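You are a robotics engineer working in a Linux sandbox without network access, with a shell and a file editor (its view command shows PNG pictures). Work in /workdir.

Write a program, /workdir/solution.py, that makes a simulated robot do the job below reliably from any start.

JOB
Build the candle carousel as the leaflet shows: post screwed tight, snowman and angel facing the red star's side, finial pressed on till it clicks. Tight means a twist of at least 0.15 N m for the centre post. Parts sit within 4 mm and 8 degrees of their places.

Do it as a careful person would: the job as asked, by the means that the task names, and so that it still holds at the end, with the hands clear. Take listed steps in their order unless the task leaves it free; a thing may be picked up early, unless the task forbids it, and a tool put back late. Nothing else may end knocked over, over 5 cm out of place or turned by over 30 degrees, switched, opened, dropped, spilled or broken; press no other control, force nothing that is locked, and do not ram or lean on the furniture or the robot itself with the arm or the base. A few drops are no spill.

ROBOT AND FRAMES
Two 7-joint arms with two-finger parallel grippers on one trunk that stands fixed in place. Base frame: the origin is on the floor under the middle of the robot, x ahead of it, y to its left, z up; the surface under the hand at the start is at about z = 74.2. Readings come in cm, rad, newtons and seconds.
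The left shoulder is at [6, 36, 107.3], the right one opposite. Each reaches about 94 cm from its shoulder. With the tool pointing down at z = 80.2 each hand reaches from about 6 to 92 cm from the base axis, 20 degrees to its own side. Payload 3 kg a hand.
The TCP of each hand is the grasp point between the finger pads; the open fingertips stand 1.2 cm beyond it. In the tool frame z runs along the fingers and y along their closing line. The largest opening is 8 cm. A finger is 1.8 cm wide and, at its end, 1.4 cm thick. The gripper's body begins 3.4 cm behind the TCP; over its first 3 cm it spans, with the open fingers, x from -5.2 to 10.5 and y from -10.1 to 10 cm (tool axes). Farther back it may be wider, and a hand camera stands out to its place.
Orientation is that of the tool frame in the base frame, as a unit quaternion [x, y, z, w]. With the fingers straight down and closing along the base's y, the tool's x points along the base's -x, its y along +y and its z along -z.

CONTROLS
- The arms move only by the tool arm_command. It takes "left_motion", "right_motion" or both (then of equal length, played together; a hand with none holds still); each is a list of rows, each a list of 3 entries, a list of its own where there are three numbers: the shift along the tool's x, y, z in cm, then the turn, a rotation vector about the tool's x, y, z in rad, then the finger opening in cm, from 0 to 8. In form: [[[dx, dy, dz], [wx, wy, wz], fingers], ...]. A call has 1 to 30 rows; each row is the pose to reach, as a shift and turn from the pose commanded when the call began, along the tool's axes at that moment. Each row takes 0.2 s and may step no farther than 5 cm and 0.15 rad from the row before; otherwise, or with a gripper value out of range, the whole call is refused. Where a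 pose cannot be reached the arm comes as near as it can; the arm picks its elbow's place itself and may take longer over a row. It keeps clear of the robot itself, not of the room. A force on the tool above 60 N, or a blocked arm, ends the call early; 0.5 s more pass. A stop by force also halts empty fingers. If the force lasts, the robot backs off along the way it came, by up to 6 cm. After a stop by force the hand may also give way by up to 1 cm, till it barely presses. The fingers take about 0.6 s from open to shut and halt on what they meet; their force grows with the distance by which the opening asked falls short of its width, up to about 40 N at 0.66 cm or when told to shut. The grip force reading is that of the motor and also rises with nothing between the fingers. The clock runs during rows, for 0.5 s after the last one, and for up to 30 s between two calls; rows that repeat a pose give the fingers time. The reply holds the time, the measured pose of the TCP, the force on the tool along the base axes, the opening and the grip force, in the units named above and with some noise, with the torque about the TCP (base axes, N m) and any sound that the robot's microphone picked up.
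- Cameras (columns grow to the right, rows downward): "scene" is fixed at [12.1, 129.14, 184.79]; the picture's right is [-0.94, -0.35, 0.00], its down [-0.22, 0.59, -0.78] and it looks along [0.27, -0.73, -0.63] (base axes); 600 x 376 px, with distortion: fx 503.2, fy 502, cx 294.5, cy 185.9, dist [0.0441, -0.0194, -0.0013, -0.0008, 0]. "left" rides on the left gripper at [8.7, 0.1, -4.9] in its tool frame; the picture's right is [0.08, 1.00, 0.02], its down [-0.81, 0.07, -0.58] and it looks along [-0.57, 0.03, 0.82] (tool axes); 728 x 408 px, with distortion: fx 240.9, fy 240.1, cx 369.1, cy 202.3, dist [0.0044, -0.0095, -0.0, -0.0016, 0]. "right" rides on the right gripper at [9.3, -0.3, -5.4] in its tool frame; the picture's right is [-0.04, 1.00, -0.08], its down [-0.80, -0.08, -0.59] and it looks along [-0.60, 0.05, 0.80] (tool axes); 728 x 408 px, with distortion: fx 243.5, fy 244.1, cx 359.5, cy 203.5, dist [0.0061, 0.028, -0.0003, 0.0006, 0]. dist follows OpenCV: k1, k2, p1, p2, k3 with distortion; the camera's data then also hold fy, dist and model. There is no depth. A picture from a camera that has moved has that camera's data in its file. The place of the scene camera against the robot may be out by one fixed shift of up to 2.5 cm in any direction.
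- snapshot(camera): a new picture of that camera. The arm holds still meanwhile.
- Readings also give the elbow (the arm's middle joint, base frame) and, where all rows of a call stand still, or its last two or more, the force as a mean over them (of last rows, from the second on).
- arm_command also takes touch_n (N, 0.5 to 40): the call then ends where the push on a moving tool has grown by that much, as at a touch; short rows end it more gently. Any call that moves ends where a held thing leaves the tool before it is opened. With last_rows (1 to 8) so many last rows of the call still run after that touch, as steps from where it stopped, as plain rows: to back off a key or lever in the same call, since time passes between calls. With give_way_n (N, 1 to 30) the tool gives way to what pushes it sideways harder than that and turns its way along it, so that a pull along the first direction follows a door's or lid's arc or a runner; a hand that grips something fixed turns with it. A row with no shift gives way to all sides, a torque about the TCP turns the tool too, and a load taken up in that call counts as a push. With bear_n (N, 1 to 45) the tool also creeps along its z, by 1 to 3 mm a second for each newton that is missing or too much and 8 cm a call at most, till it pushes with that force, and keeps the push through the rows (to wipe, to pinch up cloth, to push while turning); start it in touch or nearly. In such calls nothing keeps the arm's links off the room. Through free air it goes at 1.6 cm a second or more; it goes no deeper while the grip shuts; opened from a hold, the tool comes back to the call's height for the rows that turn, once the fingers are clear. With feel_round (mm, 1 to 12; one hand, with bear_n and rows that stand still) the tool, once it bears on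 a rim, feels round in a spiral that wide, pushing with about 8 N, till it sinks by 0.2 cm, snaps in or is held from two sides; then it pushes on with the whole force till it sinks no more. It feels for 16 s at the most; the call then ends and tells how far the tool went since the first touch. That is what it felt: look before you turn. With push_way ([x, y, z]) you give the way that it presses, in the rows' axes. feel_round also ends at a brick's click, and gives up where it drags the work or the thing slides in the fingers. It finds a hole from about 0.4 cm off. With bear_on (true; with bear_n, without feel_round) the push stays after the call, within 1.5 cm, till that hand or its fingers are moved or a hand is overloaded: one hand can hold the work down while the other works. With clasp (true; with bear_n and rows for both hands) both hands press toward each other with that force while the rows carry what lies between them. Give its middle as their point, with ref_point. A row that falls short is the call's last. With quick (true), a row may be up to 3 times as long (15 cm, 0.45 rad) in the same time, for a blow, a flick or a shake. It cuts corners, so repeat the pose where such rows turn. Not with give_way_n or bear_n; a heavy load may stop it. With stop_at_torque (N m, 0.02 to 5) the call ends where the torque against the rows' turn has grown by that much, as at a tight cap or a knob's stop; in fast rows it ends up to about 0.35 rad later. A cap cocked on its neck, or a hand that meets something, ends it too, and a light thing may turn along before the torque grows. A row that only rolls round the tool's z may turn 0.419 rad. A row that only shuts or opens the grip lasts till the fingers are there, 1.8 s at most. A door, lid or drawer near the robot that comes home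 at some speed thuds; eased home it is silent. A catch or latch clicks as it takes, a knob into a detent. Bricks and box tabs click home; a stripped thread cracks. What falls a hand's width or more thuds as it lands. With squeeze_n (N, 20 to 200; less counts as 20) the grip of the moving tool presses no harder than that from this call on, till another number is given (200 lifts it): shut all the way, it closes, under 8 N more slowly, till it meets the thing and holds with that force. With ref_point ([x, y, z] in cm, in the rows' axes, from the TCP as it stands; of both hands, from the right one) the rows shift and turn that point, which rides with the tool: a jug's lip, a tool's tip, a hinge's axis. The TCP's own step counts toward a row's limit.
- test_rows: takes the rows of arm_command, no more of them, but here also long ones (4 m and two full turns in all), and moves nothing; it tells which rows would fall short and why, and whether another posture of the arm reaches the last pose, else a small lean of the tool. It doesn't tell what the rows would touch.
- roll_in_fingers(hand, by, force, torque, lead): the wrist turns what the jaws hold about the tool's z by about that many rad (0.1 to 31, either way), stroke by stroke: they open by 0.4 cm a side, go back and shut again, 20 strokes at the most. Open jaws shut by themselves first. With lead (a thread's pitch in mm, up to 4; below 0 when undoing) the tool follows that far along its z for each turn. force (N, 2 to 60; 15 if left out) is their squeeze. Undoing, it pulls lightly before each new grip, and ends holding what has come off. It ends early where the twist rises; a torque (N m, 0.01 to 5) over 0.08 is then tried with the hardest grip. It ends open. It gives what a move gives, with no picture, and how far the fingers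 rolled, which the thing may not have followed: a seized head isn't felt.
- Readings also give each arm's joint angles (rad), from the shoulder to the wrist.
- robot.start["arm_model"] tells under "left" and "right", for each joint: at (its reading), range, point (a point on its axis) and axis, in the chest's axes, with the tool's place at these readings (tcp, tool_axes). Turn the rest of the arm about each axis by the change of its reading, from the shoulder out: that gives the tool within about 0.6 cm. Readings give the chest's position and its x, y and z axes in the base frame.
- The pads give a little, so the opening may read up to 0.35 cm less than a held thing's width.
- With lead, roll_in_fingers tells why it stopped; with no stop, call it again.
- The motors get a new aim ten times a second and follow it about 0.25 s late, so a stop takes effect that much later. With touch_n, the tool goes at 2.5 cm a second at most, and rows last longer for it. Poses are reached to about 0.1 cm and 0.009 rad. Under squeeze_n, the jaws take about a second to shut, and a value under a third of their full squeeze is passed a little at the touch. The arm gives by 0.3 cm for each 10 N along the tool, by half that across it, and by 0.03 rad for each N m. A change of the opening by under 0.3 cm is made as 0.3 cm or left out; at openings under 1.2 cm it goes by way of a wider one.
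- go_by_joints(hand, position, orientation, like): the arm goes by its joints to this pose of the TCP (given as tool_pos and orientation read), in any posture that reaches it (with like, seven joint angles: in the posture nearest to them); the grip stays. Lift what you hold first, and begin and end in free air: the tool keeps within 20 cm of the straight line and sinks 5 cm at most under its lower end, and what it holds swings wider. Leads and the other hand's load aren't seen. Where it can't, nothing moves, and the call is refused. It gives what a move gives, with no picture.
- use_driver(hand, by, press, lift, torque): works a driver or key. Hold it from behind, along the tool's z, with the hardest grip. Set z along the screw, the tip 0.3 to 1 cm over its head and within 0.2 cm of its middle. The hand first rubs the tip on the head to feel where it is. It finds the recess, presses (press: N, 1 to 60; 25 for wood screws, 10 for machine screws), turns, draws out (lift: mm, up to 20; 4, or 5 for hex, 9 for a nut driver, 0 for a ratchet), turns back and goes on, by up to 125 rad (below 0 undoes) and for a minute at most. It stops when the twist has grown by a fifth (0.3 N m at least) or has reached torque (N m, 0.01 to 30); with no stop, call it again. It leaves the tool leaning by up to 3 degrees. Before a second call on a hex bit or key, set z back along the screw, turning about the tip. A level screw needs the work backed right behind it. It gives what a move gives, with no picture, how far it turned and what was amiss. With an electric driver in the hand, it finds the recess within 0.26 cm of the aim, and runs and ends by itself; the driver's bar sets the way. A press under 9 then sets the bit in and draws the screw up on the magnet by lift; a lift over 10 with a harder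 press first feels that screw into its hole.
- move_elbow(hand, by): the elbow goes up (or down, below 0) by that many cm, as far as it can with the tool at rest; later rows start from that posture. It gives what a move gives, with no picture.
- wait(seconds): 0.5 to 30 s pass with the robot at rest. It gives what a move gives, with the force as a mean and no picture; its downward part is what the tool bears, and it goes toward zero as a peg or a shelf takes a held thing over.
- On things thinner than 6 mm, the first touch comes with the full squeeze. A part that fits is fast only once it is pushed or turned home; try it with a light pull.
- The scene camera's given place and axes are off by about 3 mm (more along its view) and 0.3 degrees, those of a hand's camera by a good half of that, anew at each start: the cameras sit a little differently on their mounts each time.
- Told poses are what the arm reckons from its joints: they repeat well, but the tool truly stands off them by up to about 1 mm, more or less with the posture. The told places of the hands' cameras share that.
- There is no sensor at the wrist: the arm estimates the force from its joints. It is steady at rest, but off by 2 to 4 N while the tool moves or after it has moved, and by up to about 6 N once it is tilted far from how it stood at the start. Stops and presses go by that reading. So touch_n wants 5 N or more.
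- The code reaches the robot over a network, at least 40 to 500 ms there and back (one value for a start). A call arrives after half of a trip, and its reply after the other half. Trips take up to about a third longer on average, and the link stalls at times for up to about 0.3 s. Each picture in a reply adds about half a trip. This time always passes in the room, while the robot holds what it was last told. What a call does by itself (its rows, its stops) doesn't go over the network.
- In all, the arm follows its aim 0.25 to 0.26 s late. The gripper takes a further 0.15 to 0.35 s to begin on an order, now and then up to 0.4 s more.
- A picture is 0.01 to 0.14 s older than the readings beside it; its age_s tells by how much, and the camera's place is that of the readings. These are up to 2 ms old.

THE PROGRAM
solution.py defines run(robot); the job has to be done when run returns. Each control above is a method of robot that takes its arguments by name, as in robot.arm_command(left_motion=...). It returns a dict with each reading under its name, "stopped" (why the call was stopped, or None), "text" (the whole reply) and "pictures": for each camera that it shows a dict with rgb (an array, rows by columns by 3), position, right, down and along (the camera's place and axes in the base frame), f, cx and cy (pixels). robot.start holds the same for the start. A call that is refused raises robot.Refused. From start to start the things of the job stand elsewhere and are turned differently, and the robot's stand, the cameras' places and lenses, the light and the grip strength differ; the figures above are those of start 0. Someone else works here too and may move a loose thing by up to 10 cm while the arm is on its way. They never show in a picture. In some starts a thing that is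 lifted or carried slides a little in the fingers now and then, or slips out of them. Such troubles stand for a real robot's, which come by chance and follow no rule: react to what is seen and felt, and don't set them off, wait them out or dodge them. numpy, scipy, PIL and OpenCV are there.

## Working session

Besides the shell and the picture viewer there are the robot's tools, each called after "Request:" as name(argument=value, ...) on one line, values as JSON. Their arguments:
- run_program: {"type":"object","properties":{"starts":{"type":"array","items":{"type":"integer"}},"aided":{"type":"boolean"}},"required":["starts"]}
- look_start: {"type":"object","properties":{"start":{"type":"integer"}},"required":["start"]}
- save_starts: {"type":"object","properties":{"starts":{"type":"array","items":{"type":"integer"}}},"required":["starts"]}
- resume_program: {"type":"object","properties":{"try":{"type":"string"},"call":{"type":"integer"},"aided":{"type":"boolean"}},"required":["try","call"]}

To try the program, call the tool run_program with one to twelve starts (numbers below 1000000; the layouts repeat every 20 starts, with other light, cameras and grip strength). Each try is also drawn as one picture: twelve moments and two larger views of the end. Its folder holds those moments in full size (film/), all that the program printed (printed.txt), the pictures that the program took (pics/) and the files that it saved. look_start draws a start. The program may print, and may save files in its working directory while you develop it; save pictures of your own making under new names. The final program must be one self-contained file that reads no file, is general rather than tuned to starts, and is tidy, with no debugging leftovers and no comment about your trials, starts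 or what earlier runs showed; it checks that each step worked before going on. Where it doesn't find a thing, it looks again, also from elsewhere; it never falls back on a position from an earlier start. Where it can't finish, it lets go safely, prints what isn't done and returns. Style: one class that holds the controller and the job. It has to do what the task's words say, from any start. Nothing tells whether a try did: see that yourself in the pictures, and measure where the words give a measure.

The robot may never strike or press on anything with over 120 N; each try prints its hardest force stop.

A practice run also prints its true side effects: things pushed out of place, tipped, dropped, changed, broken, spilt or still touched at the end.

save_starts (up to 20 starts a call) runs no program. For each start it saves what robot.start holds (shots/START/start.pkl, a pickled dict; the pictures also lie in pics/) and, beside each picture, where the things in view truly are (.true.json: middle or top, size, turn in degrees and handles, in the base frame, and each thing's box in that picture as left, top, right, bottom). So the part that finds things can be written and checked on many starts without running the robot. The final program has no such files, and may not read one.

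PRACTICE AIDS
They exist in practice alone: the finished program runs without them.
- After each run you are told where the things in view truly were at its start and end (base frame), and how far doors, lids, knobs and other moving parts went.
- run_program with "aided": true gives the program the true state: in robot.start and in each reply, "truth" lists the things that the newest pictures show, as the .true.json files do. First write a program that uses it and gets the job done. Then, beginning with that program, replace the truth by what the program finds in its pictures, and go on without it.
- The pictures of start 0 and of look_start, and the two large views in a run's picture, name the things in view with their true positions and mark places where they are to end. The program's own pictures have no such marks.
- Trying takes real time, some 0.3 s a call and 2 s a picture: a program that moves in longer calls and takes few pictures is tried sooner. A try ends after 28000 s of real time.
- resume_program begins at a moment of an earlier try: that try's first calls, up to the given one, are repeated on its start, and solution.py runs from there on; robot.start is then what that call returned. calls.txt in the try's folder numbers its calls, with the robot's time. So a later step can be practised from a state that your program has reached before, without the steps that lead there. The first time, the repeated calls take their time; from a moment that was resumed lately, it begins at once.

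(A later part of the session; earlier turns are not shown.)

```bash
cd /workdir && cat src/20_vision.py
```

```text
def project(view, points):
    c = (points - view.place).astype(np.float32) @ view.axes.T.astype(np.float32)
    depth = np.maximum(c[..., 2], 0.01)
    x, y = np.clip(c[..., 0] / depth, -3, 3), np.clip(c[..., 1] / depth, -3, 3)
    k1, k2, p1, p2, k3 = view.dist
    r2 = x * x + y * y
    gain = 1 + r2 * (k1 + r2 * (k2 + r2 * k3))
    u = view.fx * (x * gain + 2 * p1 * x * y + p2 * (r2 + 2 * x * x)) + view.cx
    v = view.fy * (y * gain + p1 * (r2 + 2 * y * y) + 2 * p2 * x * y) + view.cy
    return np.stack([np.where(r2 < view.field, u, -99), v], -1).astype(np.float32)


def pick_up(image, pixels):
    """The image's values at these pixels, zero outside it."""
    flat = pixels.reshape(-1, 2).astype(np.float32)
    grid = np.pad(flat, ((0, 1024 - len(flat) % 1024), (0, 0))).reshape(-1, 1024, 2)
    values = cv2.remap(image, grid, None, cv2.INTER_LINEAR)
    return values.reshape(-1, *image.shape[2:])[:len(flat)].reshape(pixels.shape[:-1] + image.shape[2:])


def exposed(model, points, eye):
    """Which points of a model its own body doesn't hide from the eye."""
    way = points[:, None] + unit(eye - points)[:, None] * np.geomspace(0.15, 7, 16)[:, None]
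    radius = np.interp(way[..., 2], model.z, model.r, left=0, right=0)
    return (np.hypot(way[..., 0], way[..., 1]) > radius - 0.05).all(1)


def behind(eye, points, balls):
    way, centres = points - eye, balls[:, :3] - eye
    along = unit(way) @ centres.T
    near = (centres ** 2).sum(1) - along ** 2 < balls[:, 3] ** 2
    return (near & (along > 0) & (along < np.linalg.norm(way, axis=1)[:, None])).any(1)


def unhidden(view, points, balls):
    """Which points lie in the picture, behind neither the fingers nor one of the balls."""
    seen = pick_up(view.open, project(view, points)) > 0.99
    return seen & ~behind(view.place, points, balls) if len(balls) else seen


def outline(thing, view, balls):
    """The points at which a thing shows an edge in this view, the direction across each edge, and its colour."""
    model = MODELS[thing.kind]
    eye = (view.place - thing.foot) @ thing.rot / thing.scale
    skin = np.r_[model.skin, model.marks] if thing.kind == "base" else model.skin
    edges = np.r_[model.edges, model.lines] if thing.faced else model.edges.copy()
    edges[:, 3:6] = np.cross(edges[:, 3:6], unit(eye - edges[:, :3]))
    rows = np.r_[skin[np.abs((unit(eye - skin[:, :3]) * skin[:, 3:6]).sum(1)) < 0.12], edges]
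    rows = rows[exposed(model, rows[:, :3], eye) & (np.linalg.norm(rows[:, 3:6], axis=1) > 0.4)]
    rows = rows[unhidden(view, on(thing, rows[:, :3]), balls)]
    cells = np.round(unit(rows[:, :3] - eye) * np.linalg.norm(eye) / 0.2) @ (1, 1e3, 1e6)
    rows = rows[np.unique(cells, return_index=True)[1]]
    return on(thing, rows[:, :3]), unit(rows[:, 3:6]) @ thing.rot.T, rows[:, 6].astype(int)


def edge_offsets(view, points, across, colours, reach):
    """How far across each point the picture shows its edge, how sure that is (0 to 1), and a pixel's size there."""
    def contrast(step):
        return np.linalg.norm(pick_up(view.tones, spots + step) - pick_up(view.tones, spots - step), axis=2)

    centre = project(view, points)
    way = (project(view, points + 0.1 * across) - centre) * 10
    along = (project(view, points + 0.1 * np.cross(across, unit(points - view.place))) - centre) * 10
    pixel = 1 / np.linalg.norm(way, axis=1).clip(1, 200)
    width, steps = np.maximum(reach, pixel), np.linspace(-2.5, 2.5, 27, dtype=np.float32)
    spots = centre[:, None] + way[:, None] * (width[:, None] * steps)[..., None]
    span = np.maximum(pixel, 0.15 * width).clip(0.05)[:, None, None]
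    half = way[:, None] * span
    strength = (contrast(half) - contrast(along[:, None] * span)).clip(0) / (pick_up(view.tones, spots)[..., 0].mean(1)[:, None] + 20)
    (ahead, seen), (back, also) = (share_in(view, spots + 2.5 * side, colours[:, None]) for side in (half, -half))
    strength *= seen * also * np.exp(-steps ** 2 / 8) * (0.4 + 0.6 * np.minimum(1, 3 * np.abs(ahead - back)))
    peak = strength.max(1, keepdims=True) + 1e-6
    weight = (strength / peak) ** 6 + 1e-9
    offset = weight @ steps / weight.sum(1)
    sure = peak[:, 0] ** 2 / (peak[:, 0] ** 2 + 0.05 ** 2) * (weight @ np.exp(-steps ** 2 / 2)) / weight.sum(1)
    return offset * width, sure, pixel


def fit(thing, views, balls, freedom, reaches=(0.3, 0.3, 0.2, 0.15, 0.1, 0.07, 0.05)):
    """Draws a thing's outline onto the edges in the views.

    Each row of freedom is a likely error of the first guess: shift, turn about its middle, and growth.
    """
    thing = SimpleNamespace(**vars(thing))
    used = np.zeros(len(freedom))
    for reach in reaches:
        middle = middle_of(thing)
        matrix, pull = np.eye(len(freedom)), -used
        for view in views:
            points, across, colours = outline(thing, view, balls)
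            offset, sure, pixel = edge_offsets(view, points, across, colours, reach)
            arm = points - middle
            slope = np.c_[across, np.cross(arm, across), (arm * across).sum(1)] @ freedom.T
            weighted = slope.T * sure / (pixel ** 2 + 0.07 ** 2)
            matrix, pull = matrix + weighted @ slope, pull + weighted @ offset * 1.2
        amounts = np.linalg.solve(matrix, pull)
        used += amounts
        step = amounts @ freedom
        thing.foot = middle + step[:3] + turn(step[3:6]) @ (thing.foot - middle) * (1 + step[6])
        thing.rot, thing.scale = turn(step[3:6]) @ thing.rot, thing.scale * (1 + step[6])
    return thing


def remount(view, error):
    """Corrects a view for its camera's mounting error: a shift and a turn in the camera's own axes."""
    view.place = view.place + error[:3] @ view.axes
    view.axes = turn(error[3:]).T @ view.axes


def calibrate(base, views):
    """Fits the base and both cameras' mounting errors to the views; returns the base and the errors."""
    spread = np.r_[1, 1, 1, 0.1, 0.05, np.tile([0.12, 0.12, 0.2, 0.0025, 0.0025, 0.0025], 2)]
    errors = np.zeros((2, 6))
    for reach in (0.3, 0.3, 0.2, 0.2, 0.15, 0.1, 0.1, 0.07, 0.07, 0.07):
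        matrix, pull = np.diag(6 / spread ** 2), -6 * np.r_[np.zeros(5), errors.ravel()] / spread ** 2
        for view in views:
            view, k = SimpleNamespace(**vars(view)), list(SIDE).index(view.hand)
            remount(view, errors[k])
            points, across, colours = outline(base, view, [])
            offset, sure, pixel = edge_offsets(view, points, across, colours, reach)
            arm, slope = points - base.foot, np.zeros((len(points), 17))
            slope[:, :5] = np.c_[across, np.cross(arm, across)[:, 2], (arm * across).sum(1)]
            slope[:, 5 + 6 * k:11 + 6 * k] = -np.c_[across @ view.axes.T, np.cross(points - view.place, across) @ view.axes.T]
            weighted = slope.T * sure / (pixel ** 2 + 0.07 ** 2)
            matrix, pull = matrix + weighted @ slope, pull + weighted @ offset * 1.2
        step = np.linalg.solve(matrix, pull)
        base = thing_at("base", base.foot + step[:3], spun(step[3]) @ base.rot, base.scale * (1 + step[4]))
        errors += step[5:].reshape(2, 6)
    return base, dict(zip(SIDE, errors))


def new_view(picture, hand, tool_place, tool_rot, opening):
    """A hand camera's picture, with its log colours and a mask of what the hand itself doesn't cover."""
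    k1, k2, _, _, k3 = dist = [float(k) for k in picture["dist"]]
    r2 = np.linspace(0, 7, 71)
    folded = r2[1 + r2 * (3 * k1 + r2 * (5 * k2 + r2 * 7 * k3)) < 0.4]
    smooth = cv2.GaussianBlur(picture["rgb"].astype(np.float32), (0, 0), 0.7)
    opponents = np.float32([[0.33, 1, 0.5], [0.34, -1, 0.5], [0.33, 0, -1]])
    view = SimpleNamespace(hand=hand, place=np.array(picture["position"], float),
                           axes=np.array([picture["right"], picture["down"], picture["along"]], float),
                           fx=float(picture["f"]), fy=float(picture["fy"]), cx=float(picture["cx"]),
                           cy=float(picture["cy"]), dist=dist, field=min(folded, default=7.0),
                           tones=smooth @ opponents, shades=np.log(smooth + 7) @ opponents,
                           open=np.zeros(smooth.shape[:2], np.float32))
    view.rgb = picture["rgb"]  # DEV
    view.open[3:-3, 3:-3] = 1
    boxes = hand_boxes(opening, (view.place - tool_place) @ tool_rot)[:7] + [[(-0.15,) * 3, (0.15,) * 3]]
    for box in box_points(boxes):
        border = np.linspace(box[:, None], box, 9).reshape(-1, 3)
        pixels = project(view, border @ tool_rot.T + tool_place)
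        cv2.fillConvexPoly(view.open, cv2.convexHull(pixels[pixels[:, 0] != -99].astype(np.int32)), 0)
    return view


def shades_at(view, points):
    return pick_up(view.shades, project(view, points[unhidden(view, points, [])]))


def ramp(values, none, full):
    return ((values - none) / (full - none)).clip(0, 1)


def classify(view, palette, table_points):
    """Gives each pixel its likeness to each colour. Shade, lit by the table, is warmer; glints in brass count as brass."""
    table = shades_at(view, table_points)
    view.level = np.percentile(table[:, 0] if len(table) > 20 else view.shades[..., 0], 60)
    board, (_, deck, table) = palette[0], (palette - palette[0]).astype(np.float32)
    light, redness, yellowness = np.moveaxis(view.shades - np.float32(board + (view.level, 0, 0)), 2, 0)
    warm = yellowness / deck[2]
    tan = (redness * table[1] + yellowness * table[2]) / (table[1:] @ table[1:])
    tinge = redness - deck[1] * np.minimum(warm, 0.6 + 0.4 * warm)
    cast = (table[1] - deck[1] * table[2] / deck[2]) * tan.clip(0, 1.3)
    red, green = ramp(tinge - cast.clip(0), 0.1, 0.32), ramp(cast.clip(None, 0) - tinge, 0.05, 0.2)
    plain = 1 - red - green
    brass = plain * ramp(yellowness / max(deck[2], 1.2 * table[2]) + 0.7 * (light - deck[0]).clip(-1.2, 0), 1.1, 1.6)
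    brass = cv2.morphologyEx(brass, cv2.MORPH_CLOSE, cv2.getStructuringElement(cv2.MORPH_ELLIPSE, (9, 9)))
    shares = [red, green, plain * ramp(warm + 0.6 * light.clip(-0.8, 0), 0, -0.7),
              plain * ramp(tan, 1, 0.6) * ramp(light + tan, 0.1, 0.5), plain * ramp(light, -0.3, -0.9) * ramp(warm, 1.5, 0.9),
              brass, plain * ramp(tan, 0.4, 0.8) * (1 - brass), plain * ramp(np.abs(tan), 0.45, 0.2) * ramp(light, 0.5, 0.25)]
    view.shares = (255 * np.stack(shares, 2)).astype(np.uint8)


def learnt_palette(views, base):
    """The palette as one camera shows it, from the base and the table and boards round it."""
    def shades(points):
        return np.vstack([shades_at(view, points) - (view.level, 0, 0) for view in views])

    white = np.median(shades(on(base, rays(12) + (*PEGS["snowman"], DECK))), 0)
    deck = np.median(shades(on(base, np.r_[rays(20) * 2.6, rays(30) * 9.3] + DECK * UP)), 0)
    table = np.median(shades(base.foot + lattice(range(-30, -14, 2), range(-40, 40, 2), [0]).reshape(-1, 3)), 0)
    beside = shades(base.foot + lattice(range(-14, 8), range(-36, 36), [0.9]).reshape(-1, 3))
    board = white - (0.75, 0.05, 0.09)
    return np.array([np.median(np.r_[[board], beside[(np.abs(beside - board) < (0.4, 0.1, 0.13)).all(1)]], 0), deck, table])


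def share_in(view, pixels, colours):
    """How much of the given colours the view shows at these pixels, and whether it shows them at all."""
    u = (pixels[..., 0] + 0.5).clip(0, view.open.shape[1] - 1).astype(int)
    v = (pixels[..., 1] + 0.5).clip(0, view.open.shape[0] - 1).astype(int)
    return view.shares[v, u, colours] * view.open[v, u] / 255, view.open[v, u]


def share_at(view, points, colours):
    return share_in(view, project(view, points), colours)


def mean_share(views, points, *colours):
    """How much of these colours the views show at each point, on average."""
    total, count = 0, 0.25 * np.sqrt(len(views))
    for view in views:
        share, seen = share_at(view, points[..., None, :], [COLOURS.index(colour) for colour in colours])
        total, count = total + share.sum(-1), count + seen[..., 0]
    return total / count


def lattice(xs, ys, zs):
    return np.stack(np.meshgrid(xs, ys, zs, indexing="ij"), -1).astype(np.float32)


def paint_match(kind, feet, rots, scale, views, contour=0.0):
    """For each pose, how much of the part's paint the views show where it would be, less what shows beside it.

    With contour, any change of shade across its contour counts too, by that weight.
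    """
    paint = MODELS[kind].paint
    colours = paint[:, 6].astype(int)
    points = (rots @ paint[:, :3].T).transpose(0, 2, 1) * np.reshape(scale, (-1, 1, 1)) + feet[:, None]
    normals = (rots @ paint[:, 3:6].T).transpose(0, 2, 1)
    total, count = 0, 1e-6
    for view in views:
        cosine = np.einsum("nj,njk->nk", unit(view.place - points.mean(1)), rots) @ paint[:, 3:6].T
        facing, grazing = (cosine - 0.1).clip(0, 0.4), (0.45 - np.abs(cosine)).clip(0)
        facing /= facing.sum(1, keepdims=True) + 3
        share, seen = share_at(view, points, colours)
        total, count = total + (share * facing).sum(1), count + ((seen + 0.05) * facing).sum(1)
        if kind != "base":
            outer = project(view, points + 0.4 * normals)
            rim = -0.8 * share_in(view, outer, colours)[0]
            if contour:
                change = pick_up(view.shades, outer) - pick_up(view.shades, project(view, points - 0.25 * normals))
                rim += contour * seen * np.minimum(1, np.abs(change) @ np.float32([1, 2, 1.5]))
            total = total + (rim * grazing).sum(1) / (grazing.sum(1) + 0.1) * facing.sum(1)
    return total / count


def edge_match(thing, views, balls):
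    """The share of a thing's outline that lies on an edge in the views."""
    sure = np.concatenate([edge_offsets(view, *outline(thing, view, balls), 0.1)[1] for view in views])
    return sure.sum() / (len(sure) + 20)


def climb(score, starts, spread, rounds=6, count=80):
    """The parameters with the best score, by random steps that shrink, and that score."""
    random, pool = np.random.default_rng(0), np.array(starts, float)
    for k in range(rounds + 1):
        scores = score(pool)
        best = pool[np.argsort(-scores)[:8]]
        steps = random.normal(size=(count, len(spread))) * spread * 0.7 ** k
        pool = np.r_[best, best[random.integers(len(best), size=count)] + steps]
    return best[0], scores.max()


def peaks(values, points, count, least, spacing):
    values, points, found = values.ravel(), points.reshape(-1, 3), []
    values, points = values[values > least], points[values > least]
    while len(values) and len(found) < count:
        found.append(points[values.argmax()].astype(float))
        far = np.linalg.norm((points - found[-1]) * (1, 1, 0.4), axis=1) > spacing
        values, points = values[far], points[far]
    return found


def find_base(views, heights, scale=None):
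    """The base by its coloured discs and its star, or None."""
    def score(poses):
        return paint_match("base", poses[:, :3], spun(poses[:, 3]), poses[:, 4].clip(0.88, 1.12), views)

    loose = scale is None
    points = lattice(np.arange(25, 95, 0.6), np.arange(-45, 50, 0.6), np.add(heights, DECK))
    blue = ndimage.uniform_filter(mean_share(views, points, "blue"), (3, 3, 1))
    yaws = np.radians(np.arange(0, 360, 8))
    starts = [np.c_[seed - spun(yaws) @ (*PEGS["angel"], DECK), yaws, np.full(len(yaws), scale or 1)]
              for seed in peaks(blue - ndimage.uniform_filter(blue, (13, 13, 1)), points, 12, 0.1, 1.2)]
    if not starts:
        return None
    pose, match = climb(score, np.vstack(starts), [0.5, 0.5, 0.4 * loose, 0.08, 0.03 * loose], 8, 200)
    if match < 0.35:
        return None
    base = thing_at("base", pose[:3], spun(pose[3]), pose[4])
    freedom = np.diag([1, 1, loose, 0, 0, 0.1, 0.05 * loose])
    return fit(base, views, [], freedom, (0.5, 0.5, 0.4, 0.3, 0.3, 0.2, 0.2, 0.1, 0.1))


def freedom_of(thing, shift, tilt, spin=0.0):
    """Likely errors of a part's pose, for fit."""
    turns = np.c_[np.zeros((3, 3)), thing.rot.T * [[tilt], [tilt], [spin]], np.zeros(3)]
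    return np.r_[np.eye(7)[:3] * shift, turns]


def reversed_part(thing):
    key = UP * KEYS[thing.kind][1]
    return thing_at(thing.kind, on(thing, 2 * key), thing.rot @ DOWN, thing.scale)


def rated(thing, views, balls):
    """Marks a part with how well the views bear it out, from 0 to 1."""
    thing.paint = paint_match(thing.kind, thing.foot[None], thing.rot[None], thing.scale, views)[0]
    thing.match = edge_match(thing, views, balls) * np.clip(thing.paint / FULL_PAINT.get(thing.kind, 0.55), 0, 1) ** 0.7
    return thing


def part_near(kind, seed, views, balls, scale, table):
    """The pose of a part, standing or lying with its key colour near the seed, that fits the views best."""
    model, key = MODELS[kind], KEYS[kind][1] * scale

    def poses(rows):
        rots = turn(rows[:, 3:] @ np.eye(3)[:2])
        return rows[:, :3] - rots[:, :, 2] * key, rots

    def score(rows):
        feet, rots = poses(rows)
        rise = rots[:, 2, 2:]
        low = feet[:, 2] + scale * (model.z * rise - model.r * np.sqrt(1.001 - rise ** 2)).min(1) - table
        return paint_match(kind, feet, rots, scale, views, 0.4) - 0.3 * np.abs(low - low.clip(-0.1, 3))

    upright = [(*seed[:2], table + ground * scale + key, 0, 0) for ground in (0, 0.9, DECK)]
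    lying = [(*(seed + way * slide), -way[1] * tilt, way[0] * tilt)
             for way in rays(20) for slide in (-1.2, 0, 1.2) for tilt in (1.15, 1.57, 2.0)]
    guesses = []
    for starts, tilt in ((upright, 0), (lying, 0.15)):
        row, match = climb(score, starts, [0.35, 0.35, 0.35, tilt, tilt], 5, 50)
        if match > 0.25:
            feet, rots = poses(row[None])
            guess = thing_at(kind, feet[0], rots[0], scale)
            guesses += [(guess, tilt), (reversed_part(guess), tilt)] if tilt else [(guess, 0.001)]
    found = [rated(fit(guess, views, balls, freedom_of(guess, 0.5, tilt)), views, balls) for guess, tilt in guesses]
    return max(found, key=lambda thing: thing.match + 0.02 * stands(thing), default=None)


def best_views(views, point, count=5):
    showing = [view for view in views if unhidden(view, point[None], [])[0]]
    return sorted(showing, key=lambda view: np.linalg.norm(view.place - point) / view.fx)[:count]


def find_parts(kind, count, views, known, scale, table, area=((25, 92), (-55, 68))):
    """Up to so many parts of a kind in the area, apart from the known things; the surest first."""
    levels = np.r_[1.2, 2.2, 3.2, KEYS[kind][1] + np.array([0, 0.9, 2.5])] * scale
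    points = lattice(np.arange(*area[0], 0.5), np.arange(*area[1], 0.5), table + levels)
    blur = np.interp(KEYS[kind][1], MODELS[kind].z, MODELS[kind].r) * 1.2
    share = ndimage.gaussian_filter(mean_share(views, points, KEYS[kind][0]), (blur, blur, 0))
    values = share - 0.8 * ndimage.uniform_filter(share, (15, 15, 1))
    if kind == "snowman":
        values *= ramp(ndimage.maximum_filter(mean_share(views, points, "white"), (13, 13, 11)), 0, 0.4)
    taken, balls = all_balls([thing for thing in known if thing.kind != "fan"]), screens(known)
    values[values > 0.12] *= ball_gaps(points[values > 0.12], taken) > 0.3
    found = []
    for seed in peaks(values, points, 2 * count + 3, max(0.12, 0.4 * values.max()), 2.2):
        found.append(part_near(kind, seed, best_views(views, seed), balls, scale, table))
    DEBUG[:] = found  # DEV
    chosen = []
    for thing in sorted(filter(None, found), key=lambda thing: -thing.match):
        if thing.match > 0.4 and np.median(ball_gaps(balls_of(thing)[:, :3], np.r_[taken, all_balls(chosen)])) > 0.2:
            chosen.append(thing)
    return chosen[:count]


def with_facing(thing, views, balls):
    """A figure turned about its axis so that its wings, or its nose and buttons, are where the views show them."""
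    model, spins = MODELS[thing.kind], spun(np.radians(np.arange(0, 360, 3)))
    evidence = np.zeros(len(spins))
    for view in views:
        eye = (view.place - thing.foot) @ thing.rot / thing.scale

        def all_round(places):
            local = (np.array(places) @ spins.transpose(0, 2, 1)).reshape(-1, 3)
            seen = exposed(model, local, eye) & unhidden(view, on(thing, local), balls)
            return on(thing, local), seen.reshape(len(spins), -1)

        if thing.kind == "snowman":
            points, seen = all_round(FACE)
            dark = (pick_up(view.shades, project(view, points)) @ (-1, 1, 0.3)).reshape(seen.shape)
            spot = dark - np.maximum(np.roll(dark, 5, 0), np.roll(dark, -5, 0))
            evidence += (np.tanh(spot.clip(0) / 0.3) * seen).sum(1) / len(FACE)
        else:
            points, seen = all_round(model.lines[:, :3])
            along = (model.lines[:, 3:6] @ spins.transpose(0, 2, 1)).reshape(-1, 3) @ thing.rot.T
            colours = np.full(len(points), COLOURS.index("brass"))
            sure = edge_offsets(view, points, unit(np.cross(along, view.place - points)), colours, 0.12)[1]
            evidence += ((sure.reshape(seen.shape) - 0.25) * seen).mean(1)
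            points, seen = all_round(model.marks[:, :3])
            shares = share_at(view, points[:, None], [COLOURS.index(name) for name in ("brass", "blue", "board")])[0]
            evidence += ((shares @ (0.5, -0.5, -0.5)).reshape(seen.shape) * seen).mean(1)
    evidence = ndimage.gaussian_filter1d(np.repeat(evidence, 3), 3, mode="wrap")
    best = evidence.argmax()
    faced = thing_at(thing.kind, thing.foot, thing.rot @ spun(np.radians(best - 1)), thing.scale, True)
    faced.certainty = evidence[best] - np.roll(evidence, -best)[25:-25].max()
    if thing.kind == "angel":
        faced = fit(faced, views, balls, freedom_of(faced, 0.2, 0.01 if stands(thing) else 0.1, 0.15), (0.15, 0.1, 0.07, 0.05, 0.05))
    return faced


def leaflet_points(poses, across, upward, depth=0.0):
    """Points of a leaning leaflet for poses (x, y, z, yaw, width, lean); across and upward run from 0 to 1."""
    _, _, _, yaw, width, lean = poses.T[..., None]
    run = upward * 0.76 * width
    local = np.stack([run * np.cos(lean) + depth, (across - 0.5) * width, run * np.sin(lean) - depth], -1)
    return local @ spun(yaw[:, 0]).transpose(0, 2, 1) + poses[:, None, :3]


def find_leaflet(views, base):
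    """Balls that cover the leaflet, which leans behind the base."""
    run, rim = np.linspace(0.04, 0.96, 14), np.ones(14)

    def border(poses, inset):
        across = np.r_[run, rim * inset, rim * (1 - inset)]
        return mean_share(views, leaflet_points(poses, across, np.r_[rim * inset, run, run]), "white").mean(1)

    starts = [(*(base.foot + (x, y, 0)), yaw, 42, 0.95)
              for x in range(10, 28, 2) for y in range(-16, 17, 3) for yaw in (-0.25, 0, 0.25)]
    pose, _ = climb(lambda poses: sum(border(poses, inset) - border(poses, -inset) for inset in (0.02, 0.06)),
                    starts, [1.2, 1.5, 0, 0.08, 2, 0.03], 8, 100)
    across, upward = np.meshgrid(np.linspace(0.03, 0.97, 17), np.linspace(0.03, 1, 14))
    points = leaflet_points(pose[None], across.ravel(), upward.ravel(), 0.9)[0]
    return np.c_[points, np.full(len(points), 2.0)]


def find_boards(views, cells):
    """A mask of the cells that the grey boards cover."""
    grey = ndimage.binary_opening(mean_share(views, cells, "board") > 0.35, iterations=1)
    labels, count = ndimage.label(ndimage.binary_dilation(grey, iterations=2))
    boards = np.zeros(grey.shape, np.uint8)
    for label in range(1, count + 1):
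        spots = np.argwhere(grey & (labels == label))[:, ::-1]
        box = cv2.minAreaRect(spots.astype(np.float32))
        if len(spots) > 200 and 18 < min(box[1]) and max(box[1]) < 70:
            cv2.fillConvexPoly(boards, np.round(cv2.boxPoints(box)).astype(np.int32), 1)
    return boards > 0


def refitted(part, views, balls):
    """The best pose for a part near where it is thought to be."""
    plain = thing_at(part.kind, part.foot, np.eye(3) if stands(part) else part.rot, part.scale)
    found = [rated(fit(plain, views, balls, freedom_of(plain, 0.5, tilt)), views, balls) for tilt in (0.001, 0.15)]
    found.append(part_near(part.kind, on(part, KEYS[part.kind][1] * UP), views, balls, part.scale, part.foot[2] - 2))
    return max(filter(None, found), key=lambda thing: thing.match + 0.06 * (thing.rot[2, 2] > 0.9999))


DEBUG = []  # DEV
```

```bash
cd /workdir && sed -n 1,380p src/30_builder.py
```

```text
# The leaflet's steps after the base, in order: each part and the place of its foot on the base.
STEPS = ([("post", (0, 0, BOSS_TOP))] + [(kind, (*peg, DECK)) for kind, peg in PEGS.items()]
         + [("candle", (*cup, DECK + 0.05)) for cup in CUPS]
         + [("fan", (0, 0, BOSS_TOP + 14.95)), ("finial", (0, 0, BOSS_TOP + 17.8))])
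# How far each part sinks onto or into its seat, and the angle from upright at which it lies on the table.
SINKS = {"post": 1.15, "tree": 1.2, "angel": 1.2, "snowman": 1.2, "candle": 1.45, "fan": 4.05, "finial": 1.2}
LYING = {"post": 1.54, "tree": 1.72, "angel": 1.6, "snowman": 1.65, "candle": 1.57, "finial": 1.46}
FIGURES = ("angel", "snowman")
CELLS = lattice(np.arange(15, 100, 0.5), np.arange(-70, 80, 0.5), [0])[:, :, 0]
LEAST_MATCH = 0.42
LEAST_TWIST = 0.25


class CarouselBuilder:
    """Finds the parts with the hand cameras, plans grasps that clear everything, and follows the leaflet."""

    def __init__(self, robot):
        self.robot, self.state = robot, robot.start
        self.arms = {hand: new_arm(robot.start, hand) for hand in SIDE}
        self.palettes = {hand: PALETTE for hand in SIDE}
        self.mounting = {hand: np.zeros(6) for hand in SIDE}
        self.asked = {hand: 8.0 for hand in SIDE}
        self.lens, self.gaze, self.holds = {}, {}, {}
        for hand in SIDE:
            picture, (place, rot) = robot.start["pictures"][hand], self.pose(hand)
            self.lens[hand], self.gaze[hand] = (picture["position"] - place) @ rot, np.array(picture["along"]) @ rot
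        self.table, self.bare, self.leaflet = 74.2, np.ones(CELLS.shape[:2], bool), np.zeros((0, 4))
        self.relief = np.full(CELLS.shape[:2], self.table + 23.5)
        self.base = self.home = self.held = self.active = None
        self.loose, self.done, self.clicked = [], [], False

    # Moving

    def pose(self, hand):
        return np.array(self.state[hand + "_tool_pos"]), Rotation.from_quat(self.state[hand + "_orientation"]).as_matrix()

    def angles(self, hand):
        return np.array(self.state[hand + "_joint angles"])

    def opening(self, hand):
        return self.state[hand + "_gripper_width"]

    def command(self, control, **arguments):
        """Calls a control; raises where it is refused or the held part has left the fingers."""
        try:
            self.state = getattr(self.robot, control)(**arguments)
        except self.robot.Refused as refusal:
            raise RuntimeError(f"{control} was refused: {refusal}") from None
        log_call(self, control, arguments)  # DEV
        self.clicked |= any(sound in str(self.state.get("heard")) for sound in ("snap", "click"))
        if self.held and self.opening(self.active) < 0.2:
            lost, self.held = self.carried(), None
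            self.release_to_room(lost, fallen=True)
            raise RuntimeError(f"the {lost.kind} slipped out of the fingers")

    def fingers(self, hand, opening, **options):
        self.asked[hand] = float(min(opening, 8))
        self.command("arm_command", **{hand + "_motion": [[[0, 0, 0], [0, 0, 0], self.asked[hand]]]}, **options)

    def glide(self, hand, place, rot=None, step=1.0, touch=12):
        """Moves the tool in a straight line, stopping at a touch; tells whether it got there."""
        here, now = self.pose(hand)
        shift, twist = (place - here) @ now, Rotation.from_matrix(now.T @ (now if rot is None else rot)).as_rotvec()
        count = int(min(28, 1 + max(np.linalg.norm(shift), 8 * np.linalg.norm(twist)) / step))
        rows = [[(shift * f).tolist(), (twist * f).tolist(), self.asked[hand]] for f in np.arange(1, count + 1) / count]
        self.command("arm_command", **{hand + "_motion": rows + rows[-1:]}, **({"touch_n": touch} if touch else {}))
        return not self.state["stopped"] and np.linalg.norm(self.pose(hand)[0] - place) < 0.7

    def press(self, hand, force, **options):
        self.command("arm_command", **{hand + "_motion": [[[0, 0, 0], [0, 0, 0], 0]] * 6}, bear_n=force,
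                     push_way=(-self.pose(hand)[1][2]).tolist(), **options)

    def route(self, hand, place, rot):
        """The lowest free way to a pose: the tool's stops and their joint angles, joined to the ends by plumb lines."""
        arm, (here, now), balls = self.arms[hand], self.pose(hand), self.obstacles(hand)
        count = 2 + int(np.linalg.norm((place - here)[:2]) / 25)
        between = np.linspace(self.angles(hand), postures(arm, place[None], rot[None])[0][0], count)
        rots = np.r_[[now], forward(arm, between)[1][1:-1], [rot]]
        for level in min(here[2], place[2]) + np.array([0, 1.5, 3, 5, 8, 11, 15, 19, 23, 28, 34, 40]):
            stops = np.linspace(here, place, count).clip((-999, -999, level))
            angles, room = postures(arm, stops, rots)
            if level <= here[2]:
                angles[0], room[0] = self.angles(hand), 1
            if room.min() < 0.01:
                continue
            path = np.vstack([np.linspace(a, b, 6 + int(np.abs(b - a).max() / 0.03)) for a, b in zip(angles, angles[1:])])
            places, turns = forward(arm, path)[:2]
            gaps = [*hand_gaps(places, turns, self.opening(hand), self.lens[hand], balls, self.ground),
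                    link_gaps(arm, path, balls, self.ground)]
            if self.held:
                bulk = bulk_of(self.held)
                centres = bulk[:, :3] @ turns.transpose(0, 2, 1) + places[:, None]
                gaps.append([(np.minimum(ball_gaps(c, balls), c[:, 2] - self.ground(c)) - bulk[:, 3]).min() for c in centres])
            if np.min(gaps) > 1.6:
                return stops, rots, angles
        raise RuntimeError("there is no free way for the arm")

    def travel(self, hand, place, rot):
        if self.active not in (hand, None):
            self.park(self.active)
        self.active = hand
        stops, rots, angles = self.route(hand, place, rot)
        free = stops[0, 2] < self.pose(hand)[0][2] + 0.1 or self.glide(hand, stops[0])
        for stop, attitude, like in zip(stops[1:], rots[1:], angles[1:]):
            if free:
                self.command("go_by_joints", hand=hand, position=stop.tolist(), like=like.tolist(),
                             orientation=Rotation.from_matrix(attitude).as_quat().tolist())
                free = not self.state["stopped"]
        if not (free and (stops[-1, 2] < place[2] + 0.1 or self.glide(hand, place, rot, touch=8))):
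            raise RuntimeError("the arm was stopped on its way")

    def park(self, hand):
        self.travel(hand, np.array([40, 50 * SIDE[hand], self.table + 35]), spun(-0.8 * SIDE[hand]) @ DOWN)
        self.active = None

    # What is where

    def seat(self, step):
        return thing_at(step[0], on(self.base, step[1]), self.base.rot, self.base.scale, step[0] in FIGURES)

    def things(self, without=None):
        fixed = [self.base] + [self.seat(step) for step in self.done] if self.base else []
        return [thing for thing in fixed + self.loose if thing is not without]

    def carried(self):
        return moved(self.held, *self.pose(self.active))

    def forget(self, thing):
        self.loose = [other for other in self.loose if other is not thing]

    def release_to_room(self, thing, fallen=False):
        """Enters a thing that has left the hand among the others."""
        if fallen:
            thing.foot[2] = self.ground(thing.foot)
        if thing.kind == "base":
            self.base = thing_at("base", (*thing.foot[:2], self.table), spun(heading(thing.rot[:, 0])), thing.scale)
        else:
            self.loose.append(thing)

    def ground(self, points):
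        """The height of the table, a board or the base's deck under each point."""
        cell = np.round((points[..., :2] - CELLS[0, 0, :2]) * 2).astype(int).clip(0, np.array(self.relief.shape) - 1)
        height = self.relief[cell[..., 0], cell[..., 1]]
        if not self.base:
            return height
        over = np.linalg.norm(points[..., :2] - self.base.foot[:2], axis=-1) < 10.1 * self.base.scale
        return np.maximum(height, over * (self.table + DECK * self.base.scale))

    def obstacles(self, hand, without=None):
        other = next(name for name in SIDE if name != hand)
        place, rot = self.pose(other)
        return np.r_[all_balls(self.things(without)), self.leaflet, [(*(place - 8 * rot[:, 2]), 12)],
                     link_balls(self.arms[other], self.angles(other)[None])[0]]

    def free_spot(self, wish, radius, without):
        """A spot of bare table near the wished one, with room for the hand round it."""
        cells = CELLS[(ndimage.distance_transform_edt(self.bare) > 2 * radius) & (CELLS[..., 0] > self.home[0] - 36 + radius)][::3]
        if not len(cells):
            raise RuntimeError("there is no free spot on the table")
        balls = np.vstack([self.leaflet[:17]] + [bulk_of(thing) for thing in self.things(without)]) * (1, 1, 0, 1)
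        cost = np.linalg.norm(cells[:, :2] - wish, axis=1) + 3 * (radius + 8 - ball_gaps(cells, balls)).clip(0)
        return cells[cost.argmin()] + self.table * UP

    # Looking

    def colour(self, view):
        classify(view, self.palettes[view.hand], CELLS[40:130:4, 40:260:4][self.bare[40:130:4, 40:260:4]] + self.table * UP)

    def look(self, hand):
        reply = self.robot.snapshot(camera=hand)
        view = new_view(reply["pictures"][hand], hand, *self.pose(hand), self.opening(hand))
        log_view(self, view, reply)  # DEV
        remount(view, self.mounting[hand])
        self.colour(view)
        return view

    def look_down(self, hand, stations):
        """Pictures from high over the table, at those stations (x, y, yaw) that the arm gets to."""
        views, shoulder = [], self.arms[hand].points[0, :2]
        for x, y, yaw in stations:
            out = (x, y) - shoulder
            place = np.r_[shoulder + unit(out) * np.clip(np.linalg.norm(out), 38, 74), self.table + 28]
            try:
                self.travel(hand, place, spun(yaw) @ DOWN)
            except RuntimeError:
                continue
            views.append(self.look(hand))
        return views

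    def look_round(self, attempt):
        """Pictures of both sides of the table from all round; each attempt uses other stations."""
        stations = [(70, -3, 22, 4), (0, -3, 22, 10), (-90, -3, 22, 6), (-170, 0, 20, 5), (-140, -14, 12, 0)]
        (x, y), views = self.home[:2] + [(0, 0), (-12, 0), (4, 0), (-20, 0)][attempt % 4], []
        for hand in sorted(SIDE, key=lambda name: name != self.active):
            yaws = np.radians([np.clip(yaw + 35 * (attempt % 3), -170, 80) * SIDE[hand] for yaw, *_ in stations])
            views += self.look_down(hand, [(x + dx - back * np.cos(yaw), y + dy * SIDE[hand] - back * np.sin(yaw), yaw)
                                           for yaw, (_, dx, dy, back) in zip(yaws, stations)])
        return views

    def seek_base(self):
        """Looks from ever more places till the base is found; returns the pictures."""
        heights, scale = ([self.table], self.base.scale) if self.base else (self.table + np.array([-0.9, 0, 0.9]), None)
        views = []
        for x, y, yaw in ((55, 17, 0), (48, 10, -0.8), (66, 20, -1.6), (40, 25, 0.6)):
            for hand in sorted(SIDE, key=lambda name: name != self.active):
                views += self.look_down(hand, [(x, y * SIDE[hand], yaw * SIDE[hand])])
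            base = len(views) > 1 and find_base(views[-4:], heights, scale)
            if base:
                self.base, self.table = base, base.foot[2]
                return views
        raise RuntimeError("the base was not found")

    def track_base(self, views, balls):
        """Follows the base in these views; tells whether they show it about where it was."""
        base = fit(self.base, views, balls, np.diag([0.5, 0.5, 0, 0, 0, 0.05, 0]))
        if rated(base, views, balls).match < LEAST_MATCH:
            base = find_base(views, [self.table], self.base.scale)
        found = base is not None and rated(base, views, balls).match >= LEAST_MATCH
        log_fit(self, "track", base, views)  # DEV
        near = found and apart(base, self.base) < 1
        if found:
            self.base = base
        return near

    def survey(self):
        """Tunes the cameras on the base, and maps the leaflet, the boards and the parts."""
        for hand in SIDE:
            place = self.pose(hand)[0]
            self.glide(hand, place.clip((-999, -999, self.table + 32)))
            self.park(hand)
        for _ in range(3):
            self.seek_base()
            self.home = self.base.foot
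            views = self.look_round(0)
            if self.track_base(views, []) and all(rated(self.base, [view], []).paint > 0.2 for view in views[::len(views) - 1]):
                break
        for hand in SIDE:
            self.palettes[hand] = learnt_palette([view for view in views if view.hand == hand], self.base)
        for view in views:
            self.colour(view)
        self.base, self.mounting = calibrate(self.base, views)
        for view in views:
            remount(view, self.mounting[view.hand])
        self.table, self.leaflet = self.base.foot[2], find_leaflet(views, self.base)
        log_fit(self, "survey", rated(self.base, views, []), views)  # DEV
        self.take_stock(views)
        self.map_table(views)
        for attempt in (1, 2):
            if any(self.missing(kind) for kind in KEYS):
                self.take_stock(self.look_round(attempt))

    def map_table(self, views):
        """Notes where the table is bare, and the heights of the boards and their collars."""
        scale, cells = self.base.scale, CELLS + self.table * UP
        boards = find_boards(views, cells + 0.9 * scale * UP)
        bare = ndimage.gaussian_filter(mean_share(views, cells, "wood", "white", "brass") - mean_share(views, cells, "black"), 2) > 0.45
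        self.bare = (bare | (np.linalg.norm(cells - self.base.foot, axis=2) < 12 * scale)) & ~boards
        odd = mean_share(views, cells + 1.8 * scale * UP, "wood", "brass", "red") > 0.45
        collars = ndimage.binary_closing(odd & ndimage.binary_erosion(boards), iterations=2)
        uncollared = all_balls([thing for thing in self.loose if thing.kind not in ("candle", "post")]) * (1, 1, 0, 1)
        collars[collars] = ball_gaps(CELLS[collars], uncollared) > 0.9
        collars = ndimage.binary_opening(collars, np.ones((3, 3)))
        self.relief = self.table + scale * np.maximum(0.9 * boards, 2.4 * collars)

    def missing(self, kind):
        return sum(step[0] == kind and step not in self.done for step in STEPS) - sum(part.kind == kind for part in self.loose)

    def take_stock(self, views, **area):
        """Adds the missing parts that these views show."""
        for kind in KEYS:
            if self.missing(kind) > 0:
                found = find_parts(kind, self.missing(kind), views, self.things(), self.base.scale, self.table, **area)
                for part in found:  # DEV
                    log_fit(self, "stock", part, views)  # DEV
                self.loose += found

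    def viewpoint(self, hand, thing, views):
        """A free pose from which the camera sees a thing closely, and from another side than in the views."""
        target, arm, lens = middle_of(thing), self.arms[hand], self.lens[hand]
        nearest = {"base": 19, "post": 21, "fan": 15, "finial": 11.5}.get(thing.kind, 13)
        tilts, distances, spins = np.array(list(itertools.product((-0.3, 0, 0.3), nearest * 1.2 ** np.arange(6), range(24)))).T
        rots = SPINS[spins.astype(int)] @ turn(np.outer(tilts, (0, -1, 0))) @ DOWN
        ways = -rots @ self.gaze[hand]
        eyes = target + ways * distances[:, None]
        places, balls = eyes - rots @ lens, self.obstacles(hand)
        angles, room = postures(arm, places, rots)
        gaps = [np.minimum(*hand_gaps(places + up * UP, rots, 8, lens, balls, self.ground)) for up in (0, 5, 10, 15)]
        free = (room > 0.15) & (np.min(gaps, 0) > 2.2) & (link_gaps(arm, angles, balls, self.ground) > 2.5)
        others, points = screens(self.things(thing)), balls_of(thing)[:, :3]
        score = -3 * np.array([behind(eye, points, others + (0, 0, 0, 0.5)).mean() for eye in eyes])
        score -= 1.2 * np.log(distances) + 0.12 * np.abs(angles - self.angles(hand)).max(1)
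        if views:
            score += 1.5 * np.arccos((ways @ unit(np.array([view.place for view in views]) - target).T).clip(0.3, 1)).min(1)
        if thing.kind in FIGURES:
            score += 0.5 * tilts * stands(thing) - 0.6 * thing.faced * ways @ thing.rot[:, 1] * (1 if thing.kind == "snowman" else -1)
        if not free.any():
            raise RuntimeError(f"the camera can't get to the {thing.kind}")
        best = np.where(free, score, -np.inf).argmax()
        return places[best], rots[best]

    def close_views(self, thing):
        """Yields a growing list of close pictures of a thing, from two on."""
        side = "left" if thing.foot[1] > 0 else "right"
        hand, views = (self.active or side) if abs(thing.foot[1]) < 14 else side, []
        while len(views) < 6:
            self.travel(hand, *self.viewpoint(hand, thing, views))
            if self.asked[hand] < 8:
                self.fingers(hand, 8)
            views.append(self.look(hand))
            if len(views) > 1:
                yield views

    def inspect_base(self):
        for _ in range(3):
            if self.track_base(next(self.close_views(self.base)), screens(self.things())):
                return
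            self.seek_base()

    def inspect(self, part):
        """Measures a loose part in close pictures, following it if it has moved; one that they don't show is forgotten."""
        for views in self.close_views(part):
            balls = screens(self.things(part))
            if np.linalg.norm((part.foot - self.base.foot)[:2]) < 12:
                self.track_base(views, screens(self.things()))
            found = refitted(part, views[-3:], balls)
            if found.match < LEAST_MATCH + 0.1:
                area = part.foot[:2, None] + (-15, 15)
                found = max([found] + find_parts(part.kind, 1, views[-3:], self.things(part), part.scale, self.table, area),
                            key=lambda thing: thing.match)
            sure, steady = found.match >= LEAST_MATCH, apart(found, part) < 0.5 and found.rot[:, 2] @ part.rot[:, 2] > 0.98
            if sure and part.kind in FIGURES:
                found = rated(with_facing(found, views, balls), views, balls)
                steady &= found.certainty > 0.1 and part.faced and found.rot[:, 0] @ part.rot[:, 0] > 0.995
            log_fit(self, f"inspect{len(views)}", found, views)  # DEV
            if sure:
                vars(part).update(vars(found if found.faced else levelled(found)))
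            if len(views) >= 3 and (steady or len(views) == 6) and sure:
                self.check_neighbours(part, views)
                return True
            if len(views) >= 4 and not sure:
                break
        self.forget(part)
        return False

    def check_neighbours(self, part, views):
        """Brings the loose parts round a part up to date."""
        for other in [other for other in self.loose if other is not part and apart(other, part) < 16]:
            balls = screens(self.things(other))
            seeing = [view for view in views if unhidden(view, balls_of(other)[:, :3], balls).mean() > 0.7]
            if len(seeing) > 1 and rated(other, seeing, balls).match < LEAST_MATCH:
                area = other.foot[:2, None] + (-12, 12)
                for found in find_parts(other.kind, 1, views, self.things(other), other.scale, self.table, area):
                    log_fit(self, "neighbour", found, views)  # DEV
                    vars(other).update(vars(found))
        self.take_stock(views, area=part.foot[:2, None] + (-14, 14))

    def locate(self, seat):
        """A freshly measured loose part for a seat: the one that is there already, or else the easiest to reach."""
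        for attempt in range(1, 6):
            parts = [part for part in self.loose if part.kind == seat.kind]
            for part in sorted(parts, key=lambda part: apart(part, seat) - 8 * min(3, self.room_round(part))
                               - 99 * (apart(part, seat) < 2)):
                if self.inspect(part):
                    return part
            views = self.look_round(attempt)
            self.track_base(views, screens(self.things()))
            self.take_stock(views)
        raise RuntimeError(f"the {seat.kind} was not found")

    def room_round(self, part):
        balls = bulk_of(part)
        return (ball_gaps(balls[:, :3], all_balls(self.things(part))) - balls[:, 3]).min()

    # Planning grasps

    def holds_for(self, hand, thing):
        if (hand, thing.kind) not in self.holds:
            self.holds[hand, thing.kind] = holds_of(thing.kind, thing.scale, self.lens[hand])
```

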